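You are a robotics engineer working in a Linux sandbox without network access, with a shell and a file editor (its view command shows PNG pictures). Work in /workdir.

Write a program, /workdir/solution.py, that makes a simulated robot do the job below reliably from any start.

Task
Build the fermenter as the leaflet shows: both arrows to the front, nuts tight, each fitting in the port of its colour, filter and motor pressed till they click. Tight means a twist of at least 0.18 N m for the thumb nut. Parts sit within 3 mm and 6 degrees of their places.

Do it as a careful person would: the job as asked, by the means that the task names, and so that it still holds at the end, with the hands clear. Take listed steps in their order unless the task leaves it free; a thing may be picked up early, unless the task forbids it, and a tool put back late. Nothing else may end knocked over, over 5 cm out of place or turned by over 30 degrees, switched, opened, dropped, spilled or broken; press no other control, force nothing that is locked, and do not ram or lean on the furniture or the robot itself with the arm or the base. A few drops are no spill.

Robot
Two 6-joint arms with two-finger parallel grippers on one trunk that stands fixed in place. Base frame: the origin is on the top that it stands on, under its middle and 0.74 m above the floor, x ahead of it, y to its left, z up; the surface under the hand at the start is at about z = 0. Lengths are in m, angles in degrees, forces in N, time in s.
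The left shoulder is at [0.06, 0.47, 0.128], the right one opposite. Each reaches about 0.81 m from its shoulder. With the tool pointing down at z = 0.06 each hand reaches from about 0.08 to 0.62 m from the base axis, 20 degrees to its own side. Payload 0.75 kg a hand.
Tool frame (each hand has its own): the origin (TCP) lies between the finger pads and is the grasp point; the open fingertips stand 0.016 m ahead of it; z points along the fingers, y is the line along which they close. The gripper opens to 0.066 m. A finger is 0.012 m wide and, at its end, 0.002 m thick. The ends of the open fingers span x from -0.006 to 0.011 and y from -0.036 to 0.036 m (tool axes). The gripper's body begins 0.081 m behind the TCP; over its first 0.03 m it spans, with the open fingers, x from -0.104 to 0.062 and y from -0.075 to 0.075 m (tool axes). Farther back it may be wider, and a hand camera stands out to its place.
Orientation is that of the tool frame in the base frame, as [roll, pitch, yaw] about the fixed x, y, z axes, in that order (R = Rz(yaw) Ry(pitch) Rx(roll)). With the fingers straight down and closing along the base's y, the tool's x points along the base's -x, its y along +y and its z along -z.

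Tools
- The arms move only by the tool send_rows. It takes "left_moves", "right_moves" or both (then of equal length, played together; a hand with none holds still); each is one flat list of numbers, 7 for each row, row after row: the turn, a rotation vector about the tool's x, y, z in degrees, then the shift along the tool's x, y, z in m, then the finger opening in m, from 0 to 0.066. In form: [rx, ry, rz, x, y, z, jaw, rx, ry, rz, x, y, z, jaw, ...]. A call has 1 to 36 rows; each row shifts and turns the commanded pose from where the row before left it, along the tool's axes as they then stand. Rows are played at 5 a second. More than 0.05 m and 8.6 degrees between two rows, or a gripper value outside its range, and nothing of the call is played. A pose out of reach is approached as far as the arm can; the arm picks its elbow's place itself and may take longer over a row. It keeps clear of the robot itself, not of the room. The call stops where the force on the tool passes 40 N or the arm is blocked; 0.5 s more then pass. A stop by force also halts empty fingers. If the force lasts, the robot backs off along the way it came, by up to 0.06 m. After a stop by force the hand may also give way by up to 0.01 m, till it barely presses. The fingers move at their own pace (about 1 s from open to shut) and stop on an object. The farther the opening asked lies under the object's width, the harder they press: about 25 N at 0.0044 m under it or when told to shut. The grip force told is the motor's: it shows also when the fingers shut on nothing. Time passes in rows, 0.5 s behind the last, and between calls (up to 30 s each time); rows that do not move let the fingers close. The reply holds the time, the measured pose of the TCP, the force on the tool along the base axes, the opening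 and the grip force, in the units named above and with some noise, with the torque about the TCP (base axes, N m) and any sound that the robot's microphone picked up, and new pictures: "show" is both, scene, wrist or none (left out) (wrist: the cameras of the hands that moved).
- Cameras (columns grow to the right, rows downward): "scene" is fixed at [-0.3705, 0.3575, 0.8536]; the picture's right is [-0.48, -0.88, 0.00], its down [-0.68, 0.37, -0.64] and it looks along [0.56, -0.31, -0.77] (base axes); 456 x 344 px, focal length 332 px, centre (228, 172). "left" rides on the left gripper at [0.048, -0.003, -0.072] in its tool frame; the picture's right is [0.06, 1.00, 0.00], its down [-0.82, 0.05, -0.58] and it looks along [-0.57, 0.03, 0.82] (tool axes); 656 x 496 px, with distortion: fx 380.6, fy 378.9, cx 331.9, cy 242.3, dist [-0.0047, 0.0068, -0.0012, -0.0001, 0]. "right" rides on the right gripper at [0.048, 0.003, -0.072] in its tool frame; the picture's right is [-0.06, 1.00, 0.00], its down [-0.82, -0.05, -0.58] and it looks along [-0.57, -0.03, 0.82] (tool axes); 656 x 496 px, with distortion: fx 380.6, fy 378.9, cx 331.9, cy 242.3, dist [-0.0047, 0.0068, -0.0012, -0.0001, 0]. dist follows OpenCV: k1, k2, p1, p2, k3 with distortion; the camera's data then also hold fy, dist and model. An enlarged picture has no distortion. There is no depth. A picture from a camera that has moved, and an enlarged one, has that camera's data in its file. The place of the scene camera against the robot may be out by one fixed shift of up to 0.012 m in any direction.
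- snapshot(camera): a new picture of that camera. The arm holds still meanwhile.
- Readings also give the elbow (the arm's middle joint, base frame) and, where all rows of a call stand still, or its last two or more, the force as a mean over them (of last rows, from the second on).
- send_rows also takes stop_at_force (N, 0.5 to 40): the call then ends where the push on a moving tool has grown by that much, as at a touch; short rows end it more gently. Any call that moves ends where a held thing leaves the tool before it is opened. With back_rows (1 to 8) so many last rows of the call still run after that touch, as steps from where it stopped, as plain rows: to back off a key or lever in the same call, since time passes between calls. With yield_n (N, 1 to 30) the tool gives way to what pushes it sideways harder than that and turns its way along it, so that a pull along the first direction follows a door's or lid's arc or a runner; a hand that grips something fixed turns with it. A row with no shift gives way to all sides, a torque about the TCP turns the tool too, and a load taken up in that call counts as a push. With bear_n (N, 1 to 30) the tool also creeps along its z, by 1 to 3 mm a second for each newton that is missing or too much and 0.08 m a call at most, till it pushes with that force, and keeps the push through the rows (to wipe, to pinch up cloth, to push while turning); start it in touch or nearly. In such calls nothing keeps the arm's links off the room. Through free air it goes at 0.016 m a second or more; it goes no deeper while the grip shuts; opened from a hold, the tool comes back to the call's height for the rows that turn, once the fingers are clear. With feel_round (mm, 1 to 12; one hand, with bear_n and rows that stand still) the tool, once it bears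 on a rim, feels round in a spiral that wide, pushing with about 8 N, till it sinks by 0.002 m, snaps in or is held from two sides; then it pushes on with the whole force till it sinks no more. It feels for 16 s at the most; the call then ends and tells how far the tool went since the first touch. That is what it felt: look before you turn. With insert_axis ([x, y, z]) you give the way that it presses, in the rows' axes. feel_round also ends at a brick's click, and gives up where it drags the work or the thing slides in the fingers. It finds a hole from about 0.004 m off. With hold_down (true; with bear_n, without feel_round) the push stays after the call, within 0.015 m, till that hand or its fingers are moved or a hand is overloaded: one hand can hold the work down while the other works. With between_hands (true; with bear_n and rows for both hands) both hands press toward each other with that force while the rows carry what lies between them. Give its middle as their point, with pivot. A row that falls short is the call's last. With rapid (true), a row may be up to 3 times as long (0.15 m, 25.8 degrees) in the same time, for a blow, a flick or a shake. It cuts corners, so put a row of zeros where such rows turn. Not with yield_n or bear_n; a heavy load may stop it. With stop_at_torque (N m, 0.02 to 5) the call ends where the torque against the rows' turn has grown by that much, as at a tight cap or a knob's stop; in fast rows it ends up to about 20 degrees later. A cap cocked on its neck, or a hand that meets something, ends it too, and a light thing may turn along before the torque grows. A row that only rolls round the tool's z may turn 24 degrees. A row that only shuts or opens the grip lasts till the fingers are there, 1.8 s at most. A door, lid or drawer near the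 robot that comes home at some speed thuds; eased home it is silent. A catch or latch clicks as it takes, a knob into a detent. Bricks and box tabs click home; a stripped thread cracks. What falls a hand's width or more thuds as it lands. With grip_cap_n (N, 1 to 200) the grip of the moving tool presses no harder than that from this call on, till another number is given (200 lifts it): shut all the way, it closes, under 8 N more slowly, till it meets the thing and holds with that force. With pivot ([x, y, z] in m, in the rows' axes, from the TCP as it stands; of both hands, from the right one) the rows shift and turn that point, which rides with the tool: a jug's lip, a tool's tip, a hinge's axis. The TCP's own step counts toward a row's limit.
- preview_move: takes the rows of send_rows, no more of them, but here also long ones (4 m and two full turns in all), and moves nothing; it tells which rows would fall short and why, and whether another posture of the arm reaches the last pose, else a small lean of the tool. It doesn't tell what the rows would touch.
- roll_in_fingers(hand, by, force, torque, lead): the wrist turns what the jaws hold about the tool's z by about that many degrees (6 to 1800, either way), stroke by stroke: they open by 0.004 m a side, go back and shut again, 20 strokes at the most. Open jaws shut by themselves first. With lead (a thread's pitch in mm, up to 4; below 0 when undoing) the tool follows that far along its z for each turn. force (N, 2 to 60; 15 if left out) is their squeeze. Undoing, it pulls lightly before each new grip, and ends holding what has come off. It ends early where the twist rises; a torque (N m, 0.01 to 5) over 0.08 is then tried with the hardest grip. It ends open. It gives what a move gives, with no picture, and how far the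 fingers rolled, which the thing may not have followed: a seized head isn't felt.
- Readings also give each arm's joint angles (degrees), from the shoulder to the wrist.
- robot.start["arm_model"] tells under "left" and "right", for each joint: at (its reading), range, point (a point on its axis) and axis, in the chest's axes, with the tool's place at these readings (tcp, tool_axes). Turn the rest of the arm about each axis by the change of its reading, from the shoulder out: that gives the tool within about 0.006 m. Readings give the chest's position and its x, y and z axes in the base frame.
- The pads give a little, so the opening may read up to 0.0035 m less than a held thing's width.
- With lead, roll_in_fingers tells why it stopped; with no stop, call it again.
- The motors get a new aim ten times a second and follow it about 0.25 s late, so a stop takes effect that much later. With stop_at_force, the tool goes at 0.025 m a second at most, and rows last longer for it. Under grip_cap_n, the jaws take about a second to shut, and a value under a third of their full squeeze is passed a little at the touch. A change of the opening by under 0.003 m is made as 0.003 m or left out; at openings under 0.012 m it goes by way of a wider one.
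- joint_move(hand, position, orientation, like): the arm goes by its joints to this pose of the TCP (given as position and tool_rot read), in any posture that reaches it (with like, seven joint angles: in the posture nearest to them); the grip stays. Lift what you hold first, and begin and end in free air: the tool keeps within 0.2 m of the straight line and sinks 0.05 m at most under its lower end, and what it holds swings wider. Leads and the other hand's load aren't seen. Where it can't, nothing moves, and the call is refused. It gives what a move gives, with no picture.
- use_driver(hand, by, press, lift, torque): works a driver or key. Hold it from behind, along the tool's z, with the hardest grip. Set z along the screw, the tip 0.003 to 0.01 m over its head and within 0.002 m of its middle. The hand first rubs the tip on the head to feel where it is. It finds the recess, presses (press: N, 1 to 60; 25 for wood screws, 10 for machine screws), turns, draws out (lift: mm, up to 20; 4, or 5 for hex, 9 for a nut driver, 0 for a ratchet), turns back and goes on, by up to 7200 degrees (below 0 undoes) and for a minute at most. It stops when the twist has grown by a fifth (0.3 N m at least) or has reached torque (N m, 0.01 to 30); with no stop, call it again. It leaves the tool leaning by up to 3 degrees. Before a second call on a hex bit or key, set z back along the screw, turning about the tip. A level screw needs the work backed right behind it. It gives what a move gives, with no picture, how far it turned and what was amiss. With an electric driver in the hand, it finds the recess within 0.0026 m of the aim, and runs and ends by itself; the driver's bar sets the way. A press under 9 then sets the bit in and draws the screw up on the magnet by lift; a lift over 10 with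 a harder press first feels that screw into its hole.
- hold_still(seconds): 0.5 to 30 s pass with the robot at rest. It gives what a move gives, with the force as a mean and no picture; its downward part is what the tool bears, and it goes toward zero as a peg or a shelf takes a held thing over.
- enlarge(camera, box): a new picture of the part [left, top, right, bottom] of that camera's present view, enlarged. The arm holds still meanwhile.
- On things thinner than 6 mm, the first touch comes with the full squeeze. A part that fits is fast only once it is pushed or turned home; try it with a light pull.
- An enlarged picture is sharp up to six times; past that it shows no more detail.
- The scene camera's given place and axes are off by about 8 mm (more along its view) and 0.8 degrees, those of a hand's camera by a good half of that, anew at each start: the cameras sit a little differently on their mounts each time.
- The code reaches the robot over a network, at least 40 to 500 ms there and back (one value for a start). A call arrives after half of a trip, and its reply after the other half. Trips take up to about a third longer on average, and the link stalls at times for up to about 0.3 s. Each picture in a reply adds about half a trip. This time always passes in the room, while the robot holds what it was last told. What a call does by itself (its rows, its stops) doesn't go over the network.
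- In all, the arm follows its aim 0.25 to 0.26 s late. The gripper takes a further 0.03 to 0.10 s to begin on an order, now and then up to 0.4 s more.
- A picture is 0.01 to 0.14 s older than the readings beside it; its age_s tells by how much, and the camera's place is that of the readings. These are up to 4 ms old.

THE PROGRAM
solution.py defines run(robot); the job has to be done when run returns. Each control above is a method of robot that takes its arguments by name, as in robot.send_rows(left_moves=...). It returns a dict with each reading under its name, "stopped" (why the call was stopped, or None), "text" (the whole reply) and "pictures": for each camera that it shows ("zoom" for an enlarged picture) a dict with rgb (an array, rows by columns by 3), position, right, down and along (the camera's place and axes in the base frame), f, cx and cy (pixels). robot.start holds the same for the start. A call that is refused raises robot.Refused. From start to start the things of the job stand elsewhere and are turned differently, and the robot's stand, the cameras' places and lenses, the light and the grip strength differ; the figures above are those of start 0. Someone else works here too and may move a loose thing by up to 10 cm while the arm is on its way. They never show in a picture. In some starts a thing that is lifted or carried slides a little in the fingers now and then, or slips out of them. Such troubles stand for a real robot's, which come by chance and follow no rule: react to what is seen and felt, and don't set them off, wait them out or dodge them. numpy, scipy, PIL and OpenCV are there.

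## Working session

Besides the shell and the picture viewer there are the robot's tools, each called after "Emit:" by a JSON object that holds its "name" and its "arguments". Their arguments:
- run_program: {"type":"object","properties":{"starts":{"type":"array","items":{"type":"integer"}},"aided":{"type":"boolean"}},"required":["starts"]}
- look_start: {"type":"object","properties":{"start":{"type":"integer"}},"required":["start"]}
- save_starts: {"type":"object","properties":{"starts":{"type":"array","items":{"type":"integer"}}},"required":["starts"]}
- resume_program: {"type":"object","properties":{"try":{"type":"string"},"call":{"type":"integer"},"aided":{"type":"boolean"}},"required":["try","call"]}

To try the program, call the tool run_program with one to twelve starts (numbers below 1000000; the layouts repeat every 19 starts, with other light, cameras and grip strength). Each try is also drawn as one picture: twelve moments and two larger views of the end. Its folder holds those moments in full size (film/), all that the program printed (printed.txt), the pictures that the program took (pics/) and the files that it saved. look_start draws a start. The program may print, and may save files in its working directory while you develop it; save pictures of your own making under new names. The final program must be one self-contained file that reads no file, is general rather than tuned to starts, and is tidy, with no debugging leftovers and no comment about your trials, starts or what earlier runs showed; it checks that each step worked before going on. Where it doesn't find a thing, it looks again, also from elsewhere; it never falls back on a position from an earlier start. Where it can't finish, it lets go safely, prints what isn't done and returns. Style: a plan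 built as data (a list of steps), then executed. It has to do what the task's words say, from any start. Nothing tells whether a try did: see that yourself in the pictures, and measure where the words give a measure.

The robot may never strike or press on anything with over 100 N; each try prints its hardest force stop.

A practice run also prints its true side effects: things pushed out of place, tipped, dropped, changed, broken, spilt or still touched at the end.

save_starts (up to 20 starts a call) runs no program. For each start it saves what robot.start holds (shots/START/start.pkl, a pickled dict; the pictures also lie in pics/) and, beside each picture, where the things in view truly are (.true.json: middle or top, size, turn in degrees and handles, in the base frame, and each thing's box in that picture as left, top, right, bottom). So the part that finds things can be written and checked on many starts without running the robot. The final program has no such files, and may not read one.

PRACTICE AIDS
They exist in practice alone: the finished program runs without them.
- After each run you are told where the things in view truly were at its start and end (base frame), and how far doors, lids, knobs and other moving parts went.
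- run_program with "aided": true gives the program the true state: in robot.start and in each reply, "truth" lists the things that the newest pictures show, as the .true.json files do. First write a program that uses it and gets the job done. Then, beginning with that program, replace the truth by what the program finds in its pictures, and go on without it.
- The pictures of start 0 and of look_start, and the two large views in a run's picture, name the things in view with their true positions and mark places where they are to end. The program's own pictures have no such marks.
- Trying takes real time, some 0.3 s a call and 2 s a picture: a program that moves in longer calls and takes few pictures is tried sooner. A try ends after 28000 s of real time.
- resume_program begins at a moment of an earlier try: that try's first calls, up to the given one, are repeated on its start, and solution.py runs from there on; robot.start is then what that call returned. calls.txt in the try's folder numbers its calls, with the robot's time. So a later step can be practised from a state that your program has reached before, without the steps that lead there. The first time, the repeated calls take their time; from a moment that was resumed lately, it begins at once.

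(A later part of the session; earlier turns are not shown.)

```bash
cd /workdir && cat src/60_bench.py src/63_seed.py src/65_find.py
```

```text
# ------------------------------------------------- the bench: seeing and moving


def raised(shoulder, q):
    """Postures that hold the hand higher than the posture q does."""
    T, outward = forward(shoulder, q), rz(q[0])[:, 0]
    poses = [shift(*(up * Z + out * outward)) @ T
             for up in (0.03, 0.07, 0.13, 0.22) for out in (0, -0.05, -0.13, 0.05)]
    lifted = [q - (0, angle, 0, 0, 0, 0) for angle in (5, 12, 20, 35, 50)]
    return [p for p in [*backward(shoulder, np.array(poses)), *lifted] if np.all((p > JOINT_LOW) & (p < JOINT_HIGH))]


def open_path(lengths, clear):
    """The shortest path from node 0 to node 1 whose every leg is clear, if one is found."""
    for _ in range(300):
        total, onward = shortest_path(lengths, indices=1, return_predecessors=True)
        if np.isinf(total[0]):
            break
        path = [0]
        while path[-1] != 1:
            path.append(onward[path[-1]])
        blocked = next((leg for leg in zip(path, path[1:]) if not clear(*leg)), None)
        if not blocked:
            return path
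        lengths[blocked] = lengths[blocked[::-1]] = np.inf
    return None


class Bench:
    """Both arms, and what they know of the things on the table."""

    def __init__(self, robot):
        self.robot, self.things, self.last_seen = robot, inventory(), {}
        self.stock = [self.things[name] for name in SLOTS]  # the fittings that are still in the holder
        self.built = [self.things["stand"]]
        self.arms = [Arm(robot, side) for side in ("left", "right")]
        self.calibration = Calibration([arm.model for arm in self.arms])
        self.fixtures = fixtures([arm.shoulder for arm in self.arms])

    def partner(self, arm):
        return self.arms[1 - self.arms.index(arm)]

    def restock(self, parts):
        self.stock, self.things["holder"].shape = parts, holder_shape([part.name for part in parts])

    def slot(self, part):
        return self.things["holder"].T @ shift(*SLOTS[part.name], HOLDER_TOP)

    def room(self, points, ignore):
        """How far points are from everything but the things to ignore."""
        return np.min([thing.bulk.distance(apply(inv(thing.T), points))
                       for thing in [*self.things.values(), *self.fixtures]
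                       if thing.T is not None and not thing.lost and thing not in ignore], 0)

    # Seeing

    def look(self, arm, around=None, span=0.09):
        """A hand's picture; given a point, enlarged to what lies within span of it."""
        if around is None:
            view = View(self.robot.snapshot(camera=arm.side)["pictures"][arm.side])
        else:
            point, lens = apply(inv(arm.model.camera(arm.q)[0]), around), arm.first_view
            half = np.clip(span * lens.K[0, 0] / point[2] / lens.size[1], 0.1, 0.5) * lens.size
            middle = np.clip(lens.project(point), half, lens.size - half)
            box = np.r_[middle - half, middle + half].astype(int).tolist()
            view = View(self.robot.enlarge(camera=arm.side, box=box)["pictures"]["zoom"])
        view.arm, view.width = arm, arm.width
        view.q = backward(arm.shoulder, view.told @ inv(arm.model.nominal_mount))
        return self.placed(view)

    def placed(self, view):
        """Brings a view's place and blind spots in line with what is now known of its arm."""
        view.place = view.arm.model.camera(view.q)[0]
        view.blind = finger_mask(view, view.arm.model.mount(), view.width)
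        return view

    def screen(self, view, wanted):
        """Tells a view of all that may hide a wanted thing."""
        other, seen = self.partner(view.arm), [wanted] + self.stock * (wanted.name == "holder")
        solids = [(thing.bulk, thing.T) for thing in self.things.values() if thing not in seen and thing.T is not None]
        solids += [(arm.part.bulk, arm.tool() @ arm.held) for arm in self.arms if arm.part and arm.part not in seen]
        solids.append((hand_solid(other.width), other.tool()))
        view.screens = [(solid, inv(T) @ view.place) for solid, T in solids]

    def learn_fingers(self, arm, views):
        """Finds where a hand's camera sits against its fingers."""
        guess, doubt, fits = inv(arm.model.nominal_mount), spread(0.35, 0.004), []
        for view in views:
            view.blind[:], view.screens, shape = False, [], finger_shape(view.width)
            for depth in (-0.012, -0.006, 0, 0.006, 0.012):
                rough = match(view, shape, [shift(z=depth) @ guess], doubt, 60, 2)
                fits.append(refine(view, shape, guess, doubt, rough.T, (8, 6, 4, 3, 2, 1.4, 1, 1)))
        best = max(fits, key=lambda fit: fit.merit)
        if not best.good(0.6):
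            raise Trouble(f"the {arm.side} fingers are not to be made out")
        self.calibration.add_fingers(arm.model, best)

    def fit(self, view, thing, guesses, aside, yaw=1.0, up=0.0007, lean=0.3, reach=None):
        """Fits a thing that is at one of the guessed poses, give or take so many metres and degrees."""
        self.screen(view, thing)
        middle = shift(*np.mean(guesses, 0)[:3] @ (0, 0, thing.top / 2, 1))
        doubt = self.calibration.doubt(view.arm.model, view.q)
        doubt += carry(middle, spread(np.array([lean, lean, yaw]), np.array([aside, aside, up])))
        far = 2.5 * np.sqrt(np.linalg.eigvalsh(carry(inv(middle), doubt)[3:, 3:])[-1])
        reach = reach or np.clip(far * view.K[0, 0] / norm((middle - view.place)[:3, 3]), 6, 60)
        return match(view, thing.shape, inv(view.place) @ np.array(guesses), carry(inv(view.place), doubt), reach)

    def note(self, view, thing, fit, landmark=False):
        """Takes a fit as a thing's place; a landmark also corrects the arms, and so all that they have seen."""
        thing.lost, self.last_seen[thing] = False, (view.arm.model, view.q, fit.T)
        if landmark:
            thing.mark = self.calibration.add_sighting(view.arm.model, view.q, thing.mark, fit)
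        for other in self.last_seen if landmark else [thing]:
            model, q, T = self.last_seen[other]
            self.set_down(other, model.camera(q)[0] @ T)

    def set_down(self, thing, T):
        """Gives a thing a new place, and takes along what is joined to it."""
        before, thing.T = thing.T, thing.levelled(T)
        for part in set(self.built) - {thing} if thing in self.built else ():
            part.T = thing.T @ inv(before) @ part.T
        for part in self.stock if thing.name == "holder" else ():
            part.lost, part.T = False, self.slot(part)

    def check(self, view, thing, aside):
        """Measures a thing anew that should be within so many metres of its place."""
        fit = self.fit(view, thing, [thing.T], aside, 400 * aside)
        if not fit.good(0.7):
            wider = self.fit(view, thing, [pose(rz(yaw) @ thing.T[:3, :3], thing.T[:3, 3]) for yaw in range(-9, 10, 3)],
                             0.01, 3)
            fit = wider if wider.good(0.6) and wider.merit > 1.5 * fit.merit else fit
        if fit.refuted():
            thing.lost = True
            thing.not_at += [thing.T] * (thing.name in COLOURS)
            raise Trouble(f"the {thing.name} is not where it was")
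        if fit.good(0.5, len(thing.shape.edges) / 6):
            self.note(view, thing, fit)

    # Moving

    def carried(self, width, part, held):
        """The balls of a hand, with those of a part that has the pose held in it."""
        if part is None:
            return hand_balls(width)
        balls = part.bulk.balls()
        return np.vstack([hand_balls(width), np.c_[apply(held, balls[:, :3]), balls[:, 3]]])

    def clearance(self, arm, postures, carried, ignore=(), partner_at=()):
        """The least gap to anything, and to the other arm in some postures, for each posture."""
        centres, radii = arm_balls(arm.shoulder, postures + np.degrees(arm.model.errors[:6]), carried)
        centres = apply(arm.model.base(), centres)
        gaps = centres[..., 2].copy()
        for thing in [*self.things.values(), *self.fixtures]:
            if thing.T is not None and thing not in ignore:
                first = 10 if thing.name == "foot" else 0
                distance = thing.bulk.distance(apply(inv(thing.T), centres[:, first:]))
                gaps[:, first:] = np.minimum(gaps[:, first:], distance)
        for q in partner_at:
            others, sizes = arm_balls(self.partner(arm).shoulder, q[None], ROUGH_HAND)
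            gaps = np.minimum(gaps, (norm(centres[:, :, None] - others[0], axis=-1) - sizes - 0.02).min(-1))
        return (gaps - radii).min(1)

    def strain(self, arm, poses, carried, ignore=(), partner_at=(), least=0.001):
        """How ill each tool pose suits an arm: infinite where it can't be taken."""
        q = arm.model.joints(poses)
        slack = np.minimum(q - JOINT_LOW, JOINT_HIGH - q).min(1)
        able = slack > 0
        for *point, distance in OFF_SHOULDER:
            able &= norm((poses @ (*point, 1))[:, :2] - arm.shoulder[:2], axis=1) > distance
        cost = np.full(len(q), np.inf)
        if able.any():
            q, gap = q[able], self.clearance(arm, q[able], carried, ignore, partner_at)
            cost[able] = np.where(gap < least, np.inf, 0.006 / np.clip(gap, 0.001, 0.02))
            cost[able] += 6 / np.clip(slack[able] + 3, 3, 20) + (q[:, 3] / 50) ** 2 + (q[:, 5] / 150) ** 2
            cost[able] += sum(20 * (norm(q - balk, axis=1) < 25) for balk in arm.balks)
        return cost

    def route(self, arm, goal):
        """Corner postures of a clear way to the posture goal."""
        carried, other = self.carried(max(arm.width, arm.jaw), arm.part, arm.held), [self.partner(arm).q]
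        nodes = np.array([arm.q, goal, *raised(arm.shoulder, arm.q), *raised(arm.shoulder, goal)])
        lengths = norm((nodes[:, None] - nodes) * (1, 1.2, 0.8, 0.5, 0.5, 0.3), axis=-1)
        end_gaps = self.clearance(arm, nodes[:2], carried, (), other) - 0.0015
        end_points = forward(arm.shoulder, nodes[:2])[:, :3, 3]

        @cache
        def clear(a, b, margin, ramp):
            way = np.linspace(nodes[a], nodes[b], 2 + int(lengths[a, b] / 1.5))
            gone = norm(forward(arm.shoulder, way)[:, None, :3, 3] - end_points, axis=-1)
            needed = np.minimum(margin, (end_gaps + ramp * gone).min(1))
            return np.all(self.clearance(arm, way, carried, (), other) >= needed)

        for rule in ((0.025, 0.3), (0.015, 0.1), (0.005, 0.0)):
            path = open_path(lengths + 15, lambda a, b: clear(a, b, *rule))
            if path:
                return nodes[path[1:]]
        raise Trouble(f"the {arm.side} arm has no clear way")

    def travel(self, arm, T):
        """Brings the tool to a pose by a way that keeps clear of everything."""
        start, postures = arm.q, []
        for corner in self.route(arm, arm.model.joints(T)):
            steps = steps_between(forward(arm.shoulder, np.linspace(start, corner, 11)))
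            count = 10 * max(norm(steps[:, :3], axis=1).max() / 4.8, norm(steps[:, 3:], axis=1).max() / 0.025)
            postures += list(start + np.outer(eased(int(np.ceil(count))), corner - start))
            start = corner
        arm.aim, arm.sag = arm.aim - arm.sag + arm.SAG, arm.SAG
        arm.follow(postures + [start])

    def lookout(self, arm, inward, reach=0.19):
        """A pose high over the table, turned so many degrees toward the other arm."""
        turn = rz(-inward * np.sign(arm.shoulder[1]))
        return pose(turn @ ry(190), arm.shoulder + turn @ (reach, 0, 0.19))

    def park(self, arm):
        home = self.lookout(arm, 0) @ pose(ry(-10))
        if norm(arm.tool()[:3, 3] - home[:3, 3]) > 0.06:
            self.travel(arm, home)

    def viewpoint(self, arm, point, distance, avoid=()):
        """A tool pose from which the camera sees a point, from another side than the poses in avoid."""
        aim = arm.model.mount() @ pose(rx(8)) @ shift(z=distance)
        poses = np.array([pose(rz(spin) @ ry(180 - tilt), point) @ shift(*-aim[:3, 3])
                          for spin in range(0, 360, 15) for tilt in (-20, -10, 0, 10, 20, 30)])
        cost = self.strain(arm, poses, hand_balls(OPEN), least=0.02) + 4 * (1 + poses[:, 2, 2])
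        for other in avoid:
            cost += 0.1 / (0.01 + norm(poses[:, :3, 0] - other[:3, 0], axis=1) ** 2 / 4)
        if np.isinf(cost.min()):
            raise Trouble(f"the {arm.side} hand has no place to look from")
        return poses[np.argmin(cost)]

    def watchpoint(self, arm, point, along, partner_at):
        """A tool pose from which the camera sees a point from the side, best along a given line."""
        aims = [apply(arm.model.mount() @ pose(rx(-10)), distance * Z) for distance in (0.25, 0.31, 0.38)]
        poses = np.array([pose(rz(spin) @ ry(180 - tilt), point) @ shift(*-aim)
                          for spin in range(0, 360, 10) for tilt in (5, 15, 25) for aim in aims])
        sight = unit((poses @ arm.model.mount())[:, :3, 3] - point)
        cost = self.strain(arm, poses, hand_balls(OPEN), (), partner_at, 0.03) + 4 * (1 - (sight @ along) ** 2)
        cost += 2 * norm(poses[:, :3, 3] - point, axis=1) + norm(poses - arm.tool(), axis=(1, 2)) / 2
        return poses[np.argmin(cost)] if np.isfinite(cost.min()) else None



# ------------------------------------------------------------ finding things

CELL = 0.002
TABLE = np.stack(np.meshgrid(np.arange(-0.14, 0.6, CELL), np.arange(-0.7, 0.7, CELL), 0), -1)[:, :, 0]


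def plan_view(view, z):
    """A picture's colours on a grid over the table at height z, and which cells it shows."""
    points = apply(inv(view.place), TABLE + z * Z)
    pixels = view.project(points)
    shown = view.shows(pixels) & (points[..., 2] > 0.02) & (points[..., 2] < 0.75)
    return cv2.remap(view.lab, pixels.astype(np.float32), None, cv2.INTER_LINEAR), shown


def peaks(score, z, least, count):
    cells = np.argwhere((score >= cv2.dilate(score, np.ones((13, 13)))) & (score > least))
    return [TABLE[i, j] + z * Z for i, j in sorted(cells, key=lambda cell: -score[tuple(cell)])[:count]]


def rings(view, z, radii):
    """The likeliest middles of level circles of these radii at height z."""
    lab, shown = plan_view(view, z)
    light = cv2.GaussianBlur(lab[..., 0], (0, 0), 0.7)
    slope = (cv2.Sobel(light, -1, 1, 0) + 1j * cv2.Sobel(light, -1, 0, 1)) / 8
    edges = slope ** 2 / (np.abs(slope) ** 2 + 1.5 ** 2) * cv2.erode(shown.astype(np.uint8), np.ones((5, 5)))
    line = CELL * np.arange(-35, 36)
    out = line + 1j * line[:, None]
    band = sum(np.exp(-0.5 * ((np.abs(out) - radius) / 0.0025) ** 2) for radius in radii)
    ring = band * np.exp(2j * np.angle(out)) / band.sum()
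    return peaks(cv2.filter2D(edges.real, -1, ring.real) + cv2.filter2D(edges.imag, -1, ring.imag), z, 0.15, 3)


def corners(view, z):
    """Poses at the ends of long level edges: x runs along the edge, y points to its brighter side."""
    lines = cv2.createLineSegmentDetector().detect((2.55 * view.lab[..., 0]).astype(np.uint8))[0]
    for ends in np.reshape([] if lines is None else lines, (-1, 2, 2)):
        a, b = view.ground(ends, z)
        if norm(ends[0] - ends[1]) > 50 and view.shows(ends.mean(0)) and 0.06 < norm(b - a) < 0.5:
            yield pose(rz(heading(b - a)), a), pose(rz(heading(b - a)), b)


def spun(rest, tag, point, yaws):
    """A resting pose at each yaw, with its point tag always over the given point."""
    return np.array([pose(rz(yaw), point * (1, 1, 0)) @ shift(*-apply(rest, tag)[:2]) @ rest for yaw in yaws])


def by_colour(view, rest, tags):
    """Groups of poses that bring most of a resting thing's tags (colour: point) onto patches of their colours."""
    z = np.mean(apply(rest, list(tags.values()))[:, 2])
    yaws = range(0, 360, 6) if apply(rest, [*tags.values(), Z])[:, :2].any() else [0]
    lab, shown = plan_view(view, z)
    tint, patches = lab - np.median(view.lab[~view.blind][::50], axis=0), []
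    for colour in tags:
        key = np.float32(KEYS[colour])
        along = tint @ key
        purity = np.maximum(along - norm((tint - along[..., None] * key)[..., 1:], axis=-1), 0) * shown
        patches.append(cv2.GaussianBlur(purity, (0, 0), 4) - cv2.blur(purity, (41, 41)))
    for tag, patch in zip(tags.values(), patches):
        for point in filter(view.sees, peaks(patch, z, 2, 8)):
            poses = spun(rest, tag, point, yaws)
            cells = [((poses @ (*other, 1))[:, 1::-1] - TABLE[0, 0, 1::-1]).T / CELL for other in tags.values()]
            agreeing = sum(map_coordinates(other, at, order=0) > 2 for other, at in zip(patches, cells))
            if agreeing.max() > len(tags) / 2:
                yield poses[agreeing == agreeing.max()]



class Finder(Bench):
    """Finds the things on the table, and calibrates the arms on them."""

    SWEEPS = [(0.19, (15, 45, 75, 100)), (0.31, (85, 60, 35, 10)), (0.15, (-25, 20, 65, 110))]  # reach and turns

    def sweep(self, arm, reach, turns):
        self.park(self.partner(arm))
        for inward in turns:
            self.travel(arm, self.lookout(arm, inward, reach))
            yield self.look(arm)

    def guesses(self, view, thing):
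        """Groups of poses that a thing may have, going by one feature of a picture each."""
        name = thing.name
        if name == "leaflet":
            return [[end @ shift(x, 0.1, -0.007) for ends in corners(view, 0.007) for end, x in zip(ends, (0.21, -0.21))]]
        if name == "stand":
            return [spun(pose(), RIM * Z, point, range(0, 180, 6)) for point in rings(view, RIM, (0.06, 0.049))]
        if name == "shaft":
            return [[shift(*point[:2])] for point in rings(view, 0.004, (0.047, 0.040))]
        if name == "holder":
            tags = {COLOURS[part.name]: (*SLOTS[part.name], HOLDER_TOP + 0.02) for part in self.stock}
            return by_colour(view, pose(), tags) if tags else []
        if name == "plate":
            tags = {colour: (*at, PLATE_TOP) for colour, at in PORTS.items() if colour != "dark"}
            return by_colour(view, shift(z=RIM * (thing in self.built)), tags)
        levels = [0] if thing.T is None else [0, STAND_BASE, HOLDER_TOP, RIM + PLATE_TOP]
        tag, no_shelves = 0.85 * thing.hold * Z, [thing, self.things["leaflet"], *self.fixtures]
        groups = [poses for level in levels for rest in thing.attitudes
                  for poses in by_colour(view, shift(z=level) @ rest, {COLOURS[name]: tag})
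                  if not level or self.room(np.r_[apply(poses[0], tag)[:2], level - 0.002], no_shelves) < 0.005]
        return groups + [[self.slot(thing)]] if name in SLOTS else groups

    def spot(self, view, thing):
        """Searches a whole picture for a thing."""
        self.screen(self.placed(view), thing)
        joined = self.built if thing in self.built else [thing]
        fits = [self.fit(view, thing, poses, 0.006, 6, reach=6) for poses in self.guesses(view, thing) if len(poses)]
        fits = [fit for fit in fits if self.room(apply(view.place @ fit.T, 0.005 * Z), joined) > 0.002]
        fits = [fit for fit in fits if fit.good(0.8)
                or all(norm((view.place @ fit.T - T)[:3, 3]) > 0.015 for T in thing.not_at)]
        best = max(fits, key=lambda fit: fit.merit, default=Fit(pose()))
        if thing.name == "stand" and best.good():
            both_ways = [self.fit(view, thing, [view.place @ best.T @ pose(rz(yaw))], 0.001, reach=1) for yaw in (0, 180)]
            best = max(both_ways, key=lambda fit: fit.merit)
        return best

    def locate(self, views, thing, landmark=False):
        """Notes a thing from the view that shows it best; tells whether any does."""
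        view, fit = max(((view, self.spot(view, thing)) for view in views), key=lambda pair: pair[1].merit)
        found = fit.good(0.6, 110 if landmark or thing.name == "leaflet" else 45)
        if found:
            self.note(view, thing, fit, landmark)
        return found

    def sight_landmark(self, arm, thing):
        """Looks at a thing from two sides, which tells the arm's errors."""
        self.park(self.partner(arm))
        used, sightings = [], 0
        while sightings < 2 and len(used) < 4:
            used.append(self.viewpoint(arm, apply(thing.T, 0.7 * thing.top * Z), 0.2 + 0.5 * thing.top, used))
            self.travel(arm, used[-1])
            sightings += self.locate([self.look(arm)], thing, landmark=True)
        if not sightings:
            thing.lost = True
            raise Trouble(f"the {thing.name} is not where it seemed to be")

    def survey(self):
        """Finds every thing, and what is wrong with the arms' readings."""
        landmarks = [self.things[name] for name in ("plate", "holder", "stand")]
        others = [thing for thing in self.things.values() if thing not in landmarks + self.stock]
        for reach, turns in self.SWEEPS:
            views = []
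            for arm in self.arms:
                views += self.sweep(arm, reach, turns)
                self.learn_fingers(arm, views[-3::2])
                for thing in landmarks:
                    self.locate(views[-len(turns):], thing, landmark=True)
            for thing in others:
                if thing.T is None:
                    self.locate(views, thing)
            missing = [thing.name for thing in landmarks + others if thing.T is None]
            if not missing:
                break
        if set(missing) - {"leaflet"}:
            raise Trouble("not found: " + ", ".join(missing))
        (left, right), (plate, holder, stand) = self.arms, landmarks
        for arm, thing in ((right, stand), (right, holder), (left, plate), (left, stand)):
            self.sight_landmark(arm, thing)

    def search_views(self, thing):
        """Pictures of where a thing last was, then of the whole table."""
        near = thing.T[:3, 3] * (1, 1, 0)
        arms = sorted(self.arms, key=lambda arm: norm(arm.shoulder - near))
        turn = -np.sign(arms[0].shoulder[1]) * heading(near - arms[0].shoulder)
        yield from self.sweep(arms[0], np.clip(norm((near - arms[0].shoulder)[:2]) - 0.06, 0.15, 0.36), [turn])
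        for reach, turns in self.SWEEPS:
            for arm in arms:
                yield from self.sweep(arm, reach, turns)

    def find(self, thing):
        if not any(self.locate([view], thing) for view in self.search_views(thing)):
            raise Trouble(f"the {thing.name} is nowhere to be seen")
```

```bash
cd /workdir && cat src/70_job.py src/80_plan.py
```

```text
# ---------------------------------------------------------------- the skills

FINGERTIP = np.array([0.004, 0, 0.016])
SLIDE = spread(np.array([0.5, 3, 0.5]), np.array([0.003, 0.0007, 0.003]))  # of a part between the pads
REGRIP = 8  # what one more move of a part costs, in the measure of an arm's strain
TIGHT = 0.24  # N m as read at the wrist: 0.18, with room for the friction and the noise in that reading
WELL_TIGHT = 0.36  # what is aimed at, if the fingers hold that long


class Seat(NamedTuple):
    """Where a part belongs on its host, or where it can rest on the bare table."""

    host: str
    T: np.ndarray  # the part's pose in the host's frame
    mouths: tuple = ()  # the heights over that pose at which the part enters something
    proud: float = 0.0  # how far it stands out until it is screwed or pressed home
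    keyed: bool = False  # whether its turn about its axis matters
    watched: bool = False  # whether the other hand looks on from the side

    def over(self):
        """The height from which a part is let down into the seat."""
        return max(self.mouths, default=0.01) + 0.02


class Builder(Finder):
    """The steps of the build."""

    def seat_pose(self, seat, height=0.0):
        return shift(z=height) @ (self.things[seat.host].T if seat.host else pose()) @ seat.T

    # Choosing a way

    def grip_costs(self, arm, part, T, rise, play):
        """The strain of each grip on a part at T, with so much play between the open fingers."""
        grips, hand = part.grips().reshape(-1, 4, 4), hand_balls(2 * part.radius + play)
        own = hand[:, :3] @ np.swapaxes(grips[:, :3, :3], 1, 2) + grips[:, None, :3, 3]
        cost = np.where((part.bulk.distance(own) - hand[:, 3]).min(1) > 0.001, 20 * (T @ grips)[:, 2, 1] ** 2, np.inf)
        for poses, share in ((T @ grips, 1), (T @ grips @ part.short(), 0.5), (shift(z=rise) @ T @ grips, 0.5)):
            able = np.isfinite(cost)
            if able.any():
                cost[able] += share * self.strain(arm, poses[able], hand, [part])
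        return cost.reshape(len(TILTS), len(SPINS))

    def rests(self, part):
        """Seats in which a part can be left for a while: its slot in the holder, and free places on the table."""
        seats, keyed = [], part.name == "plate"
        if part.name in SLOTS:
            seats.append(Seat("holder", shift(*SLOTS[part.name], HOLDER_TOP), (max(-part.tip, 0.009),)))
        attitudes = [pose(rz(yaw)) @ rest for rest in part.attitudes if not 0.2 < abs(rest[2, 2]) < 1
                     for yaw in range(0, 360, 45 if keyed or rest[2, 2] < 1 else 360)]
        spots = np.mgrid[0.04:0.33:0.02, -0.5:0.51:0.02, 0:1].reshape(3, -1).T
        room = np.minimum(self.room(spots + 0.01 * Z, [part]), 0.13)
        for arm in self.arms:
            spot = spots[np.argmax(room - 0.3 * np.abs(norm(spots - arm.shoulder, axis=1) - 0.35))]
            seats += [Seat("", shift(*spot) @ attitude, keyed=keyed) for attitude in attitudes]
        return seats

    def best_way(self, part, seat):
        """The arm, grip and stop of a part's first move; it is laid down and taken anew where one grip won't do."""
        for stops in ([seat], [*self.rests(part), seat]):
            take = [self.grip_costs(arm, part, part.T, 0.04 - part.tip * part.T[2, 2], 0.016) for arm in self.arms]
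            costs = np.array([take] + [[self.grip_costs(arm, part, self.seat_pose(stop, stop.proud), stop.over(),
                                                        0.008 if stop is seat else 0.016) for arm in self.arms]
                                       for stop in stops])
            costs[-1] = 1.5 * costs[-1] + (TILTS[:, None] / 15) ** 2
            shared = costs if seat.keyed else costs.min(-1, keepdims=True)
            moves = (shared[:, None] + shared).min((2, 3, 4)) + REGRIP
            total = moves[0, 1:] + shortest_path(moves, indices=len(stops))[1:]
            if total.min() < 3 * REGRIP:
                break
        if np.isinf(total.min()):
            raise Trouble(f"no grip suits the {part.name}")
        side, tilt, spin = np.unravel_index(np.argmin(costs[0] + shared[1 + np.argmin(total)]), costs[0].shape)
        self.total = total.min()
        return self.arms[side], part.grips()[tilt, spin], stops[np.argmin(total)]

    # Taking

    def sight(self, arm, part):
        """Measures a loose part from close by."""
        view = self.look(arm)
        self.check(view, self.things["holder"] if part in self.stock else part, 0.005)
        if part in self.stock:
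            fit = self.fit(view, part, [part.T], 0.001)
            if fit.good():
                self.note(view, part, fit)

    def pick(self, arm, part, take):
        self.park(self.partner(arm))
        arm.jaw = OPEN
        short = part.short()
        looks = np.array([shift(z=up) @ part.T @ take @ shift(0.015, 0, -back)
                          for back, up in ((0.075, 0), (0.055, 0), (0.04, 0.03), (0, 0.07))])
        fine = np.isfinite(self.strain(arm, looks, hand_balls(OPEN), least=0.005))
        self.travel(arm, looks[fine][0] if fine.any() else part.T @ take @ short)
        self.sight(arm, part)
        arm.line(part.T @ take @ short)
        self.sight(arm, part)
        arm.jaw = 2 * part.radius + 0.016
        arm.settle(part.T @ take @ short, PAD, 0.0015)
        arm.line(part.T @ take, 0.006)
        arm.settle(part.T @ take, PAD)
        arm.grip(0, grip_cap_n=200)
        if abs(arm.width + 0.001 - 2 * part.radius) > 0.004:
            raise Trouble(f"the fingers missed the {part.name}")
        rise = 0.04 - part.tip * part.T[2, 2]
        arm.part, arm.held, part.T = part, inv(arm.tool()) @ part.T, None
        self.restock([other for other in self.stock if other is not part])
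        arm.move(rise * Z, 0.008)

    # Putting

    def post_watcher(self, arm, seat, poses):
        """Sends the other hand to where it sees the seat, clear of the given poses of this one."""
        other, postures = self.partner(arm), [arm.q, *arm.model.joints(np.array(poses))]
        T = self.watchpoint(other, self.seat_pose(seat, 0.04)[:3, 3], poses[0][:3, 1], postures)
        if T is not None:
            other.jaw = OPEN
            self.travel(other, T)

    def side_view(self, arm, seat, height):
        """The other hand's picture of a seat and of so much above it, placed by the host in it."""
        host, middle = self.things[seat.host], self.seat_pose(seat, (height - seat.T[2, 3]) / 2)[:3, 3]
        view = self.look(self.partner(arm), middle, 0.085)
        fit = self.fit(view, host, [host.T], 0.0015, 0.3, 0.0015, 0.1)
        if fit.good(0.4, 60):
            view.place = host.T @ inv(fit.T)
        elif fit.refuted():
            self.check(view, host, 0.002)
        return view

    def fit_in_hand(self, view, arm):
        """Finds how the part sits between the pads, where it may have slid, swung or turned."""
        pads, held = inv(view.place) @ arm.tool() @ shift(*PAD), shift(*-PAD) @ arm.held
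        reach = min(0.008 * view.K[0, 0] / norm(pads[:3, 3]), 40)
        doubt = carry(pads, SLIDE) + carry(pads @ held, spread(3 * Z, 0))
        yaws = range(-18, 19, 6) if arm.part.name == "plate" else [0]
        self.screen(view, arm.part)
        fit = match(view, arm.part.shape, [pads @ held], doubt, reach)
        if not fit.good(0.75):
            swung = [pads @ pose(ry(angle)) @ held @ pose(rz(yaw)) for angle in range(-15, 16, 3) for yaw in yaws]
            other = match(view, arm.part.shape, swung, doubt, reach)
            fit = other if other.merit > 1.3 * fit.merit else fit
        if fit.good() or fit.good(0.75, 10):
            arm.held = shift(*PAD) @ inv(pads) @ fit.T
        return fit

    def measure(self, arm, seat, from_side):
        """Finds the host under the hand, and the part in it."""
        view, held = self.look(arm), arm.held
        if seat.host:
            self.check(view, self.things[seat.host], 0.001)
        if seat.watched:
            side = self.side_view(arm, seat, seat.over() + 0.02)
            if from_side:
                self.fit_in_hand(side, arm)
        if arm.held is held:
            self.fit_in_hand(view, arm)

    def lower(self, arm, goal, mouths, proud):
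        """Lowers the part through each mouth till it rests; tells whether it got there."""
        T, tip = goal @ inv(arm.held), apply(arm.held, arm.part.tip * Z)

        def height():
            return -arm.miss(T, tip)[2]

        def sinks_under(limit, aim):
            for _ in range(2):
                if height() > limit:
                    arm.move(arm.miss(T, tip) + aim * Z, 0.003, free=False)
            return height() <= limit

        for mouth in mouths:
            arm.line(shift(z=min(mouth + 0.012, height())) @ T, 0.006)
            arm.settle(shift(z=mouth + 0.005) @ T, tip, 0.0005)
            if not sinks_under(max(mouth - 0.005, (mouth + proud) / 2), mouth - 0.008):
                return False
            if norm(arm.miss(T, tip)[:2]) > 0.0035:
                return False
        if height() > proud + 0.012:
            arm.line(shift(z=proud + 0.002) @ T, 0.008, free=False)
        sinks_under(proud + 0.0015, proud - 0.002)
        for force in (5, 8, 10, 12, 14):
            arm.press(force, tip)
            if height() < proud + 0.0025:
                return True
        return False

    def insert(self, arm, seat):
        poses = [self.seat_pose(seat, height) @ inv(arm.held) for height in (seat.over(), 0)]
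        self.park(self.partner(arm))
        self.travel(arm, poses[0])
        if seat.watched:
            self.post_watcher(arm, seat, poses)
        for k in range(10):
            self.measure(arm, seat, from_side=k % 2 or not seat.keyed)
            spiral = shift(*rz(137 * k) @ X * 0.0005 * np.sqrt(k))
            if self.lower(arm, spiral @ self.seat_pose(seat), seat.mouths, seat.proud) or not seat.host:
                return
            arm.line(self.seat_pose(seat, seat.over()) @ inv(arm.held), 0.008)
        raise Trouble(f"the {arm.part.name} does not go into its seat")

    def release(self, arm):
        part = arm.part
        arm.relax()
        arm.part, part.T = None, part.levelled(arm.tool() @ arm.held)
        arm.grip(2 * part.radius + 0.009)
        arm.move((part.top - part.hold + 0.035) * Z, 0.008)
        arm.grip(OPEN)

    def put(self, arm, seats):
        """Leaves the part in that one of some seats, and turned that way, which suits the arm best."""
        choices, hand = [], hand_balls(2 * arm.part.radius + 0.008)
        for seat in seats:
            helds = np.array([arm.held @ pose(rz(spin)) for spin in ([0] if seat.keyed else SPINS)])
            cost = sum(self.strain(arm, self.seat_pose(seat, height) @ inv(helds), hand, [arm.part], least=-0.002)
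                       for height in (seat.proud, seat.over()))
            cost += 20 * (self.seat_pose(seat) @ inv(helds))[:, 2, 1] ** 2
            choices.append((cost.min(), seat, helds[np.argmin(cost)]))
        cost, seat, arm.held = min(choices, key=lambda choice: choice[0])
        if np.isinf(cost):
            raise Trouble(f"the {arm.side} arm cannot put the {arm.part.name} down")
        arm.heard = ""
        self.insert(arm, seat)
        self.release(arm)

    def confirm(self, arm, part, seat, height):
        """Sees that a part stands in its seat, and no more than so high over it."""
        view = self.side_view(arm, seat, part.top) if seat.watched else self.look(arm)
        if not seat.watched:
            self.check(view, self.things[seat.host], 0.001)
        part.T = self.seat_pose(seat, height)
        fit = self.fit(view, part, [part.T], 0.001, 1, 0.003, 1)
        if fit.refuted():
            part.lost, self.built = True, [other for other in self.built if other is not part]
            raise Trouble(f"the {part.name} is not in its seat")
        if fit.good(0.7) and (view.place @ fit.T - part.T)[2, 3] > 0.003:
            part.T = part.levelled(view.place @ fit.T)
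            raise Trouble(f"the {part.name} stands too high")

    def place(self, part, seat):
        """Brings a part into its seat, unless it is there."""
        if part in self.built:
            return
        for _ in range(5):
            arm, take, stop = self.best_way(part, seat)
            self.pick(arm, part, take)
            self.put(arm, [stop])
            if stop is seat:
                part.clicked = "snap" in arm.heard
                self.confirm(arm, part, seat, seat.proud)
                self.built.append(part)
                return
        raise Trouble(f"the {part.name} gets no nearer to its seat")

    # Making fast

    def upright_poses(self, arm, point, on_tool):
        """Poses with the fingers straight down and on_tool at a point, for each roll of the wrist."""
        T = pose(rz(heading(point - arm.shoulder)) @ ry(180), point)
        return np.array([T @ pose(rz(roll)) @ shift(*-on_tool) for roll in range(-150, 151, 10)])

    def best_stroke(self, nut, point):
        """The arm, first pose and angle of the longest clear turn of the wrist about a nut."""
        strokes = []
        for arm in self.arms:
            poses = self.upright_poses(arm, point, PAD)
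            cost = np.r_[self.strain(arm, poses, hand_balls(0.038), [nut], least=0.003), np.inf]
            for first in np.flatnonzero(np.isfinite(cost)):
                count = np.argmin(np.isfinite(cost[first:]))
                strokes.append((count - 4 * cost[first:first + count].mean(), arm, poses[first], 10 * (count - 1)))
        if not strokes:
            raise Trouble(f"no hand gets at the {nut.name}")
        return max(strokes, key=lambda stroke: stroke[0])[1:]

    def wring(self, arm):
        """Turns on in small steps till the nut is well tight or the fingers slip; gives the greatest twist."""
        start, twists, greatest = arm.tool()[:3, 3], [0, 0], 0
        while len(twists) < 20 and np.mean(twists[-2:]) < WELL_TIGHT:
            arm.roll(3)
            twists.append(-arm.torque @ forward(arm.shoulder, arm.q)[:3, 2])
            greatest = max(greatest, np.mean(twists[-2:]))
            if norm(arm.tool()[:3, 3] - start) > 0.0025 or greatest > max(TIGHT, twists[-1] + 0.09):
                break
        return greatest

    def tighten(self, nut, seat):
        """Runs a nut down with a light grip, then tightens it with a hard one."""
        self.place(nut, seat)
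        arm, T, angle = self.best_stroke(nut, self.seat_pose(seat, nut.hold - 0.001)[:3, 3])
        self.park(self.partner(arm))
        arm.jaw = OPEN
        self.travel(arm, shift(z=0.035) @ T @ pose(rz(angle / 2)))
        self.check(self.look(arm), self.things[seat.host], 0.001)
        T = shift(*(self.seat_pose(seat)[:3, 3] - apply(T, PAD))[:2]) @ T
        arm.roll(-angle / 2)
        arm.jaw, snug, tight, twists = 0.038, False, False, [0]
        for _ in range(10 + int(2500 / angle)):
            grip = T @ shift(-0.0015, 0, 0.001) if snug else T
            arm.line(grip, 0.006)
            arm.settle(grip, PAD, 0.001)
            arm.grip(0, grip_cap_n=200 if snug else 15)
            if arm.width < 1.7 * nut.radius:
                break
            if snug:
                twists.append(self.wring(arm))
                snug = twists[-1] > 0.1 or max(twists) > 0.18
                tight = twists[-1] > WELL_TIGHT or sum(twist > TIGHT for twist in twists) > 2
            else:
                snug = arm.roll(angle, stop_at_torque=0.09)["stopped"] or norm(arm.miss(T, PAD)) > 0.006
            arm.relax()
            arm.grip(0.038, grip_cap_n=200)
            if tight:
                break
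            arm.settle(shift(*arm.miss(T, PAD)) @ arm.tool(), PAD, 0.0025)
            arm.roll(arm.model.joints(T)[5] - arm.q[5])
        arm.move(0.04 * Z, 0.008)
        arm.grip(OPEN)
        self.confirm(arm, nut, seat, 0 if tight else seat.proud)
        if not tight:
            raise Trouble(f"the {nut.name} does not get tight")

    def click(self, part, seat):
        """Presses on a part's top with the fingertips, harder and harder, till it clicks."""
        self.place(part, seat)
        if part.clicked:
            return
        face, width = (FILTER_TOP, 0.014) if part.name == "filter" else (MOTOR_TOP, 0.021)
        point, choices = self.seat_pose(seat, seat.proud + face)[:3, 3], []
        for arm in self.arms:
            poses = self.upright_poses(arm, point, FINGERTIP)
            cost = sum(self.strain(arm, shift(z=z) @ poses, hand_balls(width), [part]) for z in (-0.003, 0.03))
            choices.append((cost.min(), arm, poses[np.argmin(cost)]))
        _, arm, T = min(choices, key=lambda choice: choice[0])
        self.park(self.partner(arm))
        arm.jaw, arm.heard = width, ""
        self.travel(arm, shift(z=0.03) @ T)
        self.post_watcher(arm, seat, [T])
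        arm.settle(shift(z=0.016) @ T, FINGERTIP)
        arm.line(T, 0.005, free=False)
        for force in range(6, 39, 4):
            if arm.press(force, FINGERTIP)["stopped"] or "snap" in arm.heard:
                break
        arm.press(0, FINGERTIP)
        arm.move(0.045 * Z, 0.008)
        part.clicked = "snap" in arm.heard
        self.confirm(arm, part, seat, 0 if part.clicked else seat.proud)
        if not part.clicked:
            raise Trouble(f"the {part.name} did not click")

    def free_hands(self):
        """Lays down what the hands hold, and lifts them clear."""
        for arm in self.arms:
            if arm.part:
                self.put(arm, self.rests(arm.part))
            elif arm.tool()[2, 3] < 0.25:
                arm.grip(arm.width + 0.012, grip_cap_n=200)
                with suppress(Trouble):
                    arm.move(0.05 * Z, 0.008)

    def recover(self):
        self.free_hands()
        for thing in self.things.values():
            if thing.lost and thing.T is not None:
                self.find(thing)

    def stand_back(self):
        self.free_hands()
        for arm in self.arms:
            self.park(arm)

    def let_go(self):
        """Lets down whatever a hand still holds till it touches, leaves it there and stands back."""
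        for arm in self.arms:
            before = np.inf
            while arm.part and arm.tool()[2, 3] < before - 0.003:
                before = arm.tool()[2, 3]
                arm.move(-0.008 * Z, free=False)
            if arm.part:
                self.release(arm)
        self.stand_back()

# ------------------------------------------------------------------ the plan

SEATS = {
    "shaft": Seat("stand", shift(z=VESSEL_FLOOR), (RIM - VESSEL_FLOOR,)),
    "plate": Seat("stand", shift(z=RIM), (VESSEL_FLOOR + SHAFT_TOP - RIM, STUD_TOP - RIM), keyed=True, watched=True),
    **{nut: Seat("plate", shift(x, 0, PLATE_TOP), (STUD_TOP - RIM - PLATE_TOP,), proud=0.006)
       for nut, x in zip(NUTS, (-STUD_OUT, STUD_OUT))},
    **{name: Seat("plate", shift(*PORTS[COLOURS[name]], PLATE_TOP), (length,), watched=True)
       for name, (length, _) in RODS.items()},
    "filter": Seat("plate", shift(*PORTS["green"], PLATE_TOP + CAP_TOP), (0.010,), proud=0.002, watched=True),
    "motor": Seat("plate", shift(z=BOSS_TOP - 0.010), (0.048, 0.010), proud=0.002, watched=True),
}

PLAN = [
    ("survey", None),
    ("place", "shaft"),
    ("place", "plate"),
    ("place", "first nut"),
    ("tighten", "first nut"),
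    ("place", "second nut"),
    ("tighten", "second nut"),
    ("place", "red"),
    ("place", "blue"),
    ("place", "yellow"),
    ("place", "green"),
    ("place", "condenser"),
    ("place", "filter"),
    ("click", "filter"),
    ("place", "motor"),
    ("click", "motor"),
    ("stand_back", None),
]


def perform(builder, skill, name):
    """Tries one step of the plan until it has worked, a few times at most."""
    for attempt in range(5):
        try:
            if attempt:
                builder.recover()
            getattr(builder, skill)(*((builder.things[name], SEATS[name]) if name else ()))
            return True
        except (Trouble, builder.robot.Refused) as trouble:
            print(f"{skill} {name or ''}: {trouble}")
    return False


def run(robot):
    builder = Builder(robot)
    for index, step in enumerate(PLAN):
        if not perform(builder, *step):
            if not perform(builder, "stand_back", None):
                perform(builder, "let_go", None)
            print("Not done:", ", ".join(f"{skill} {name}" for skill, name in PLAN[index:] if name))
            return
    print("The fermenter is built.")
```

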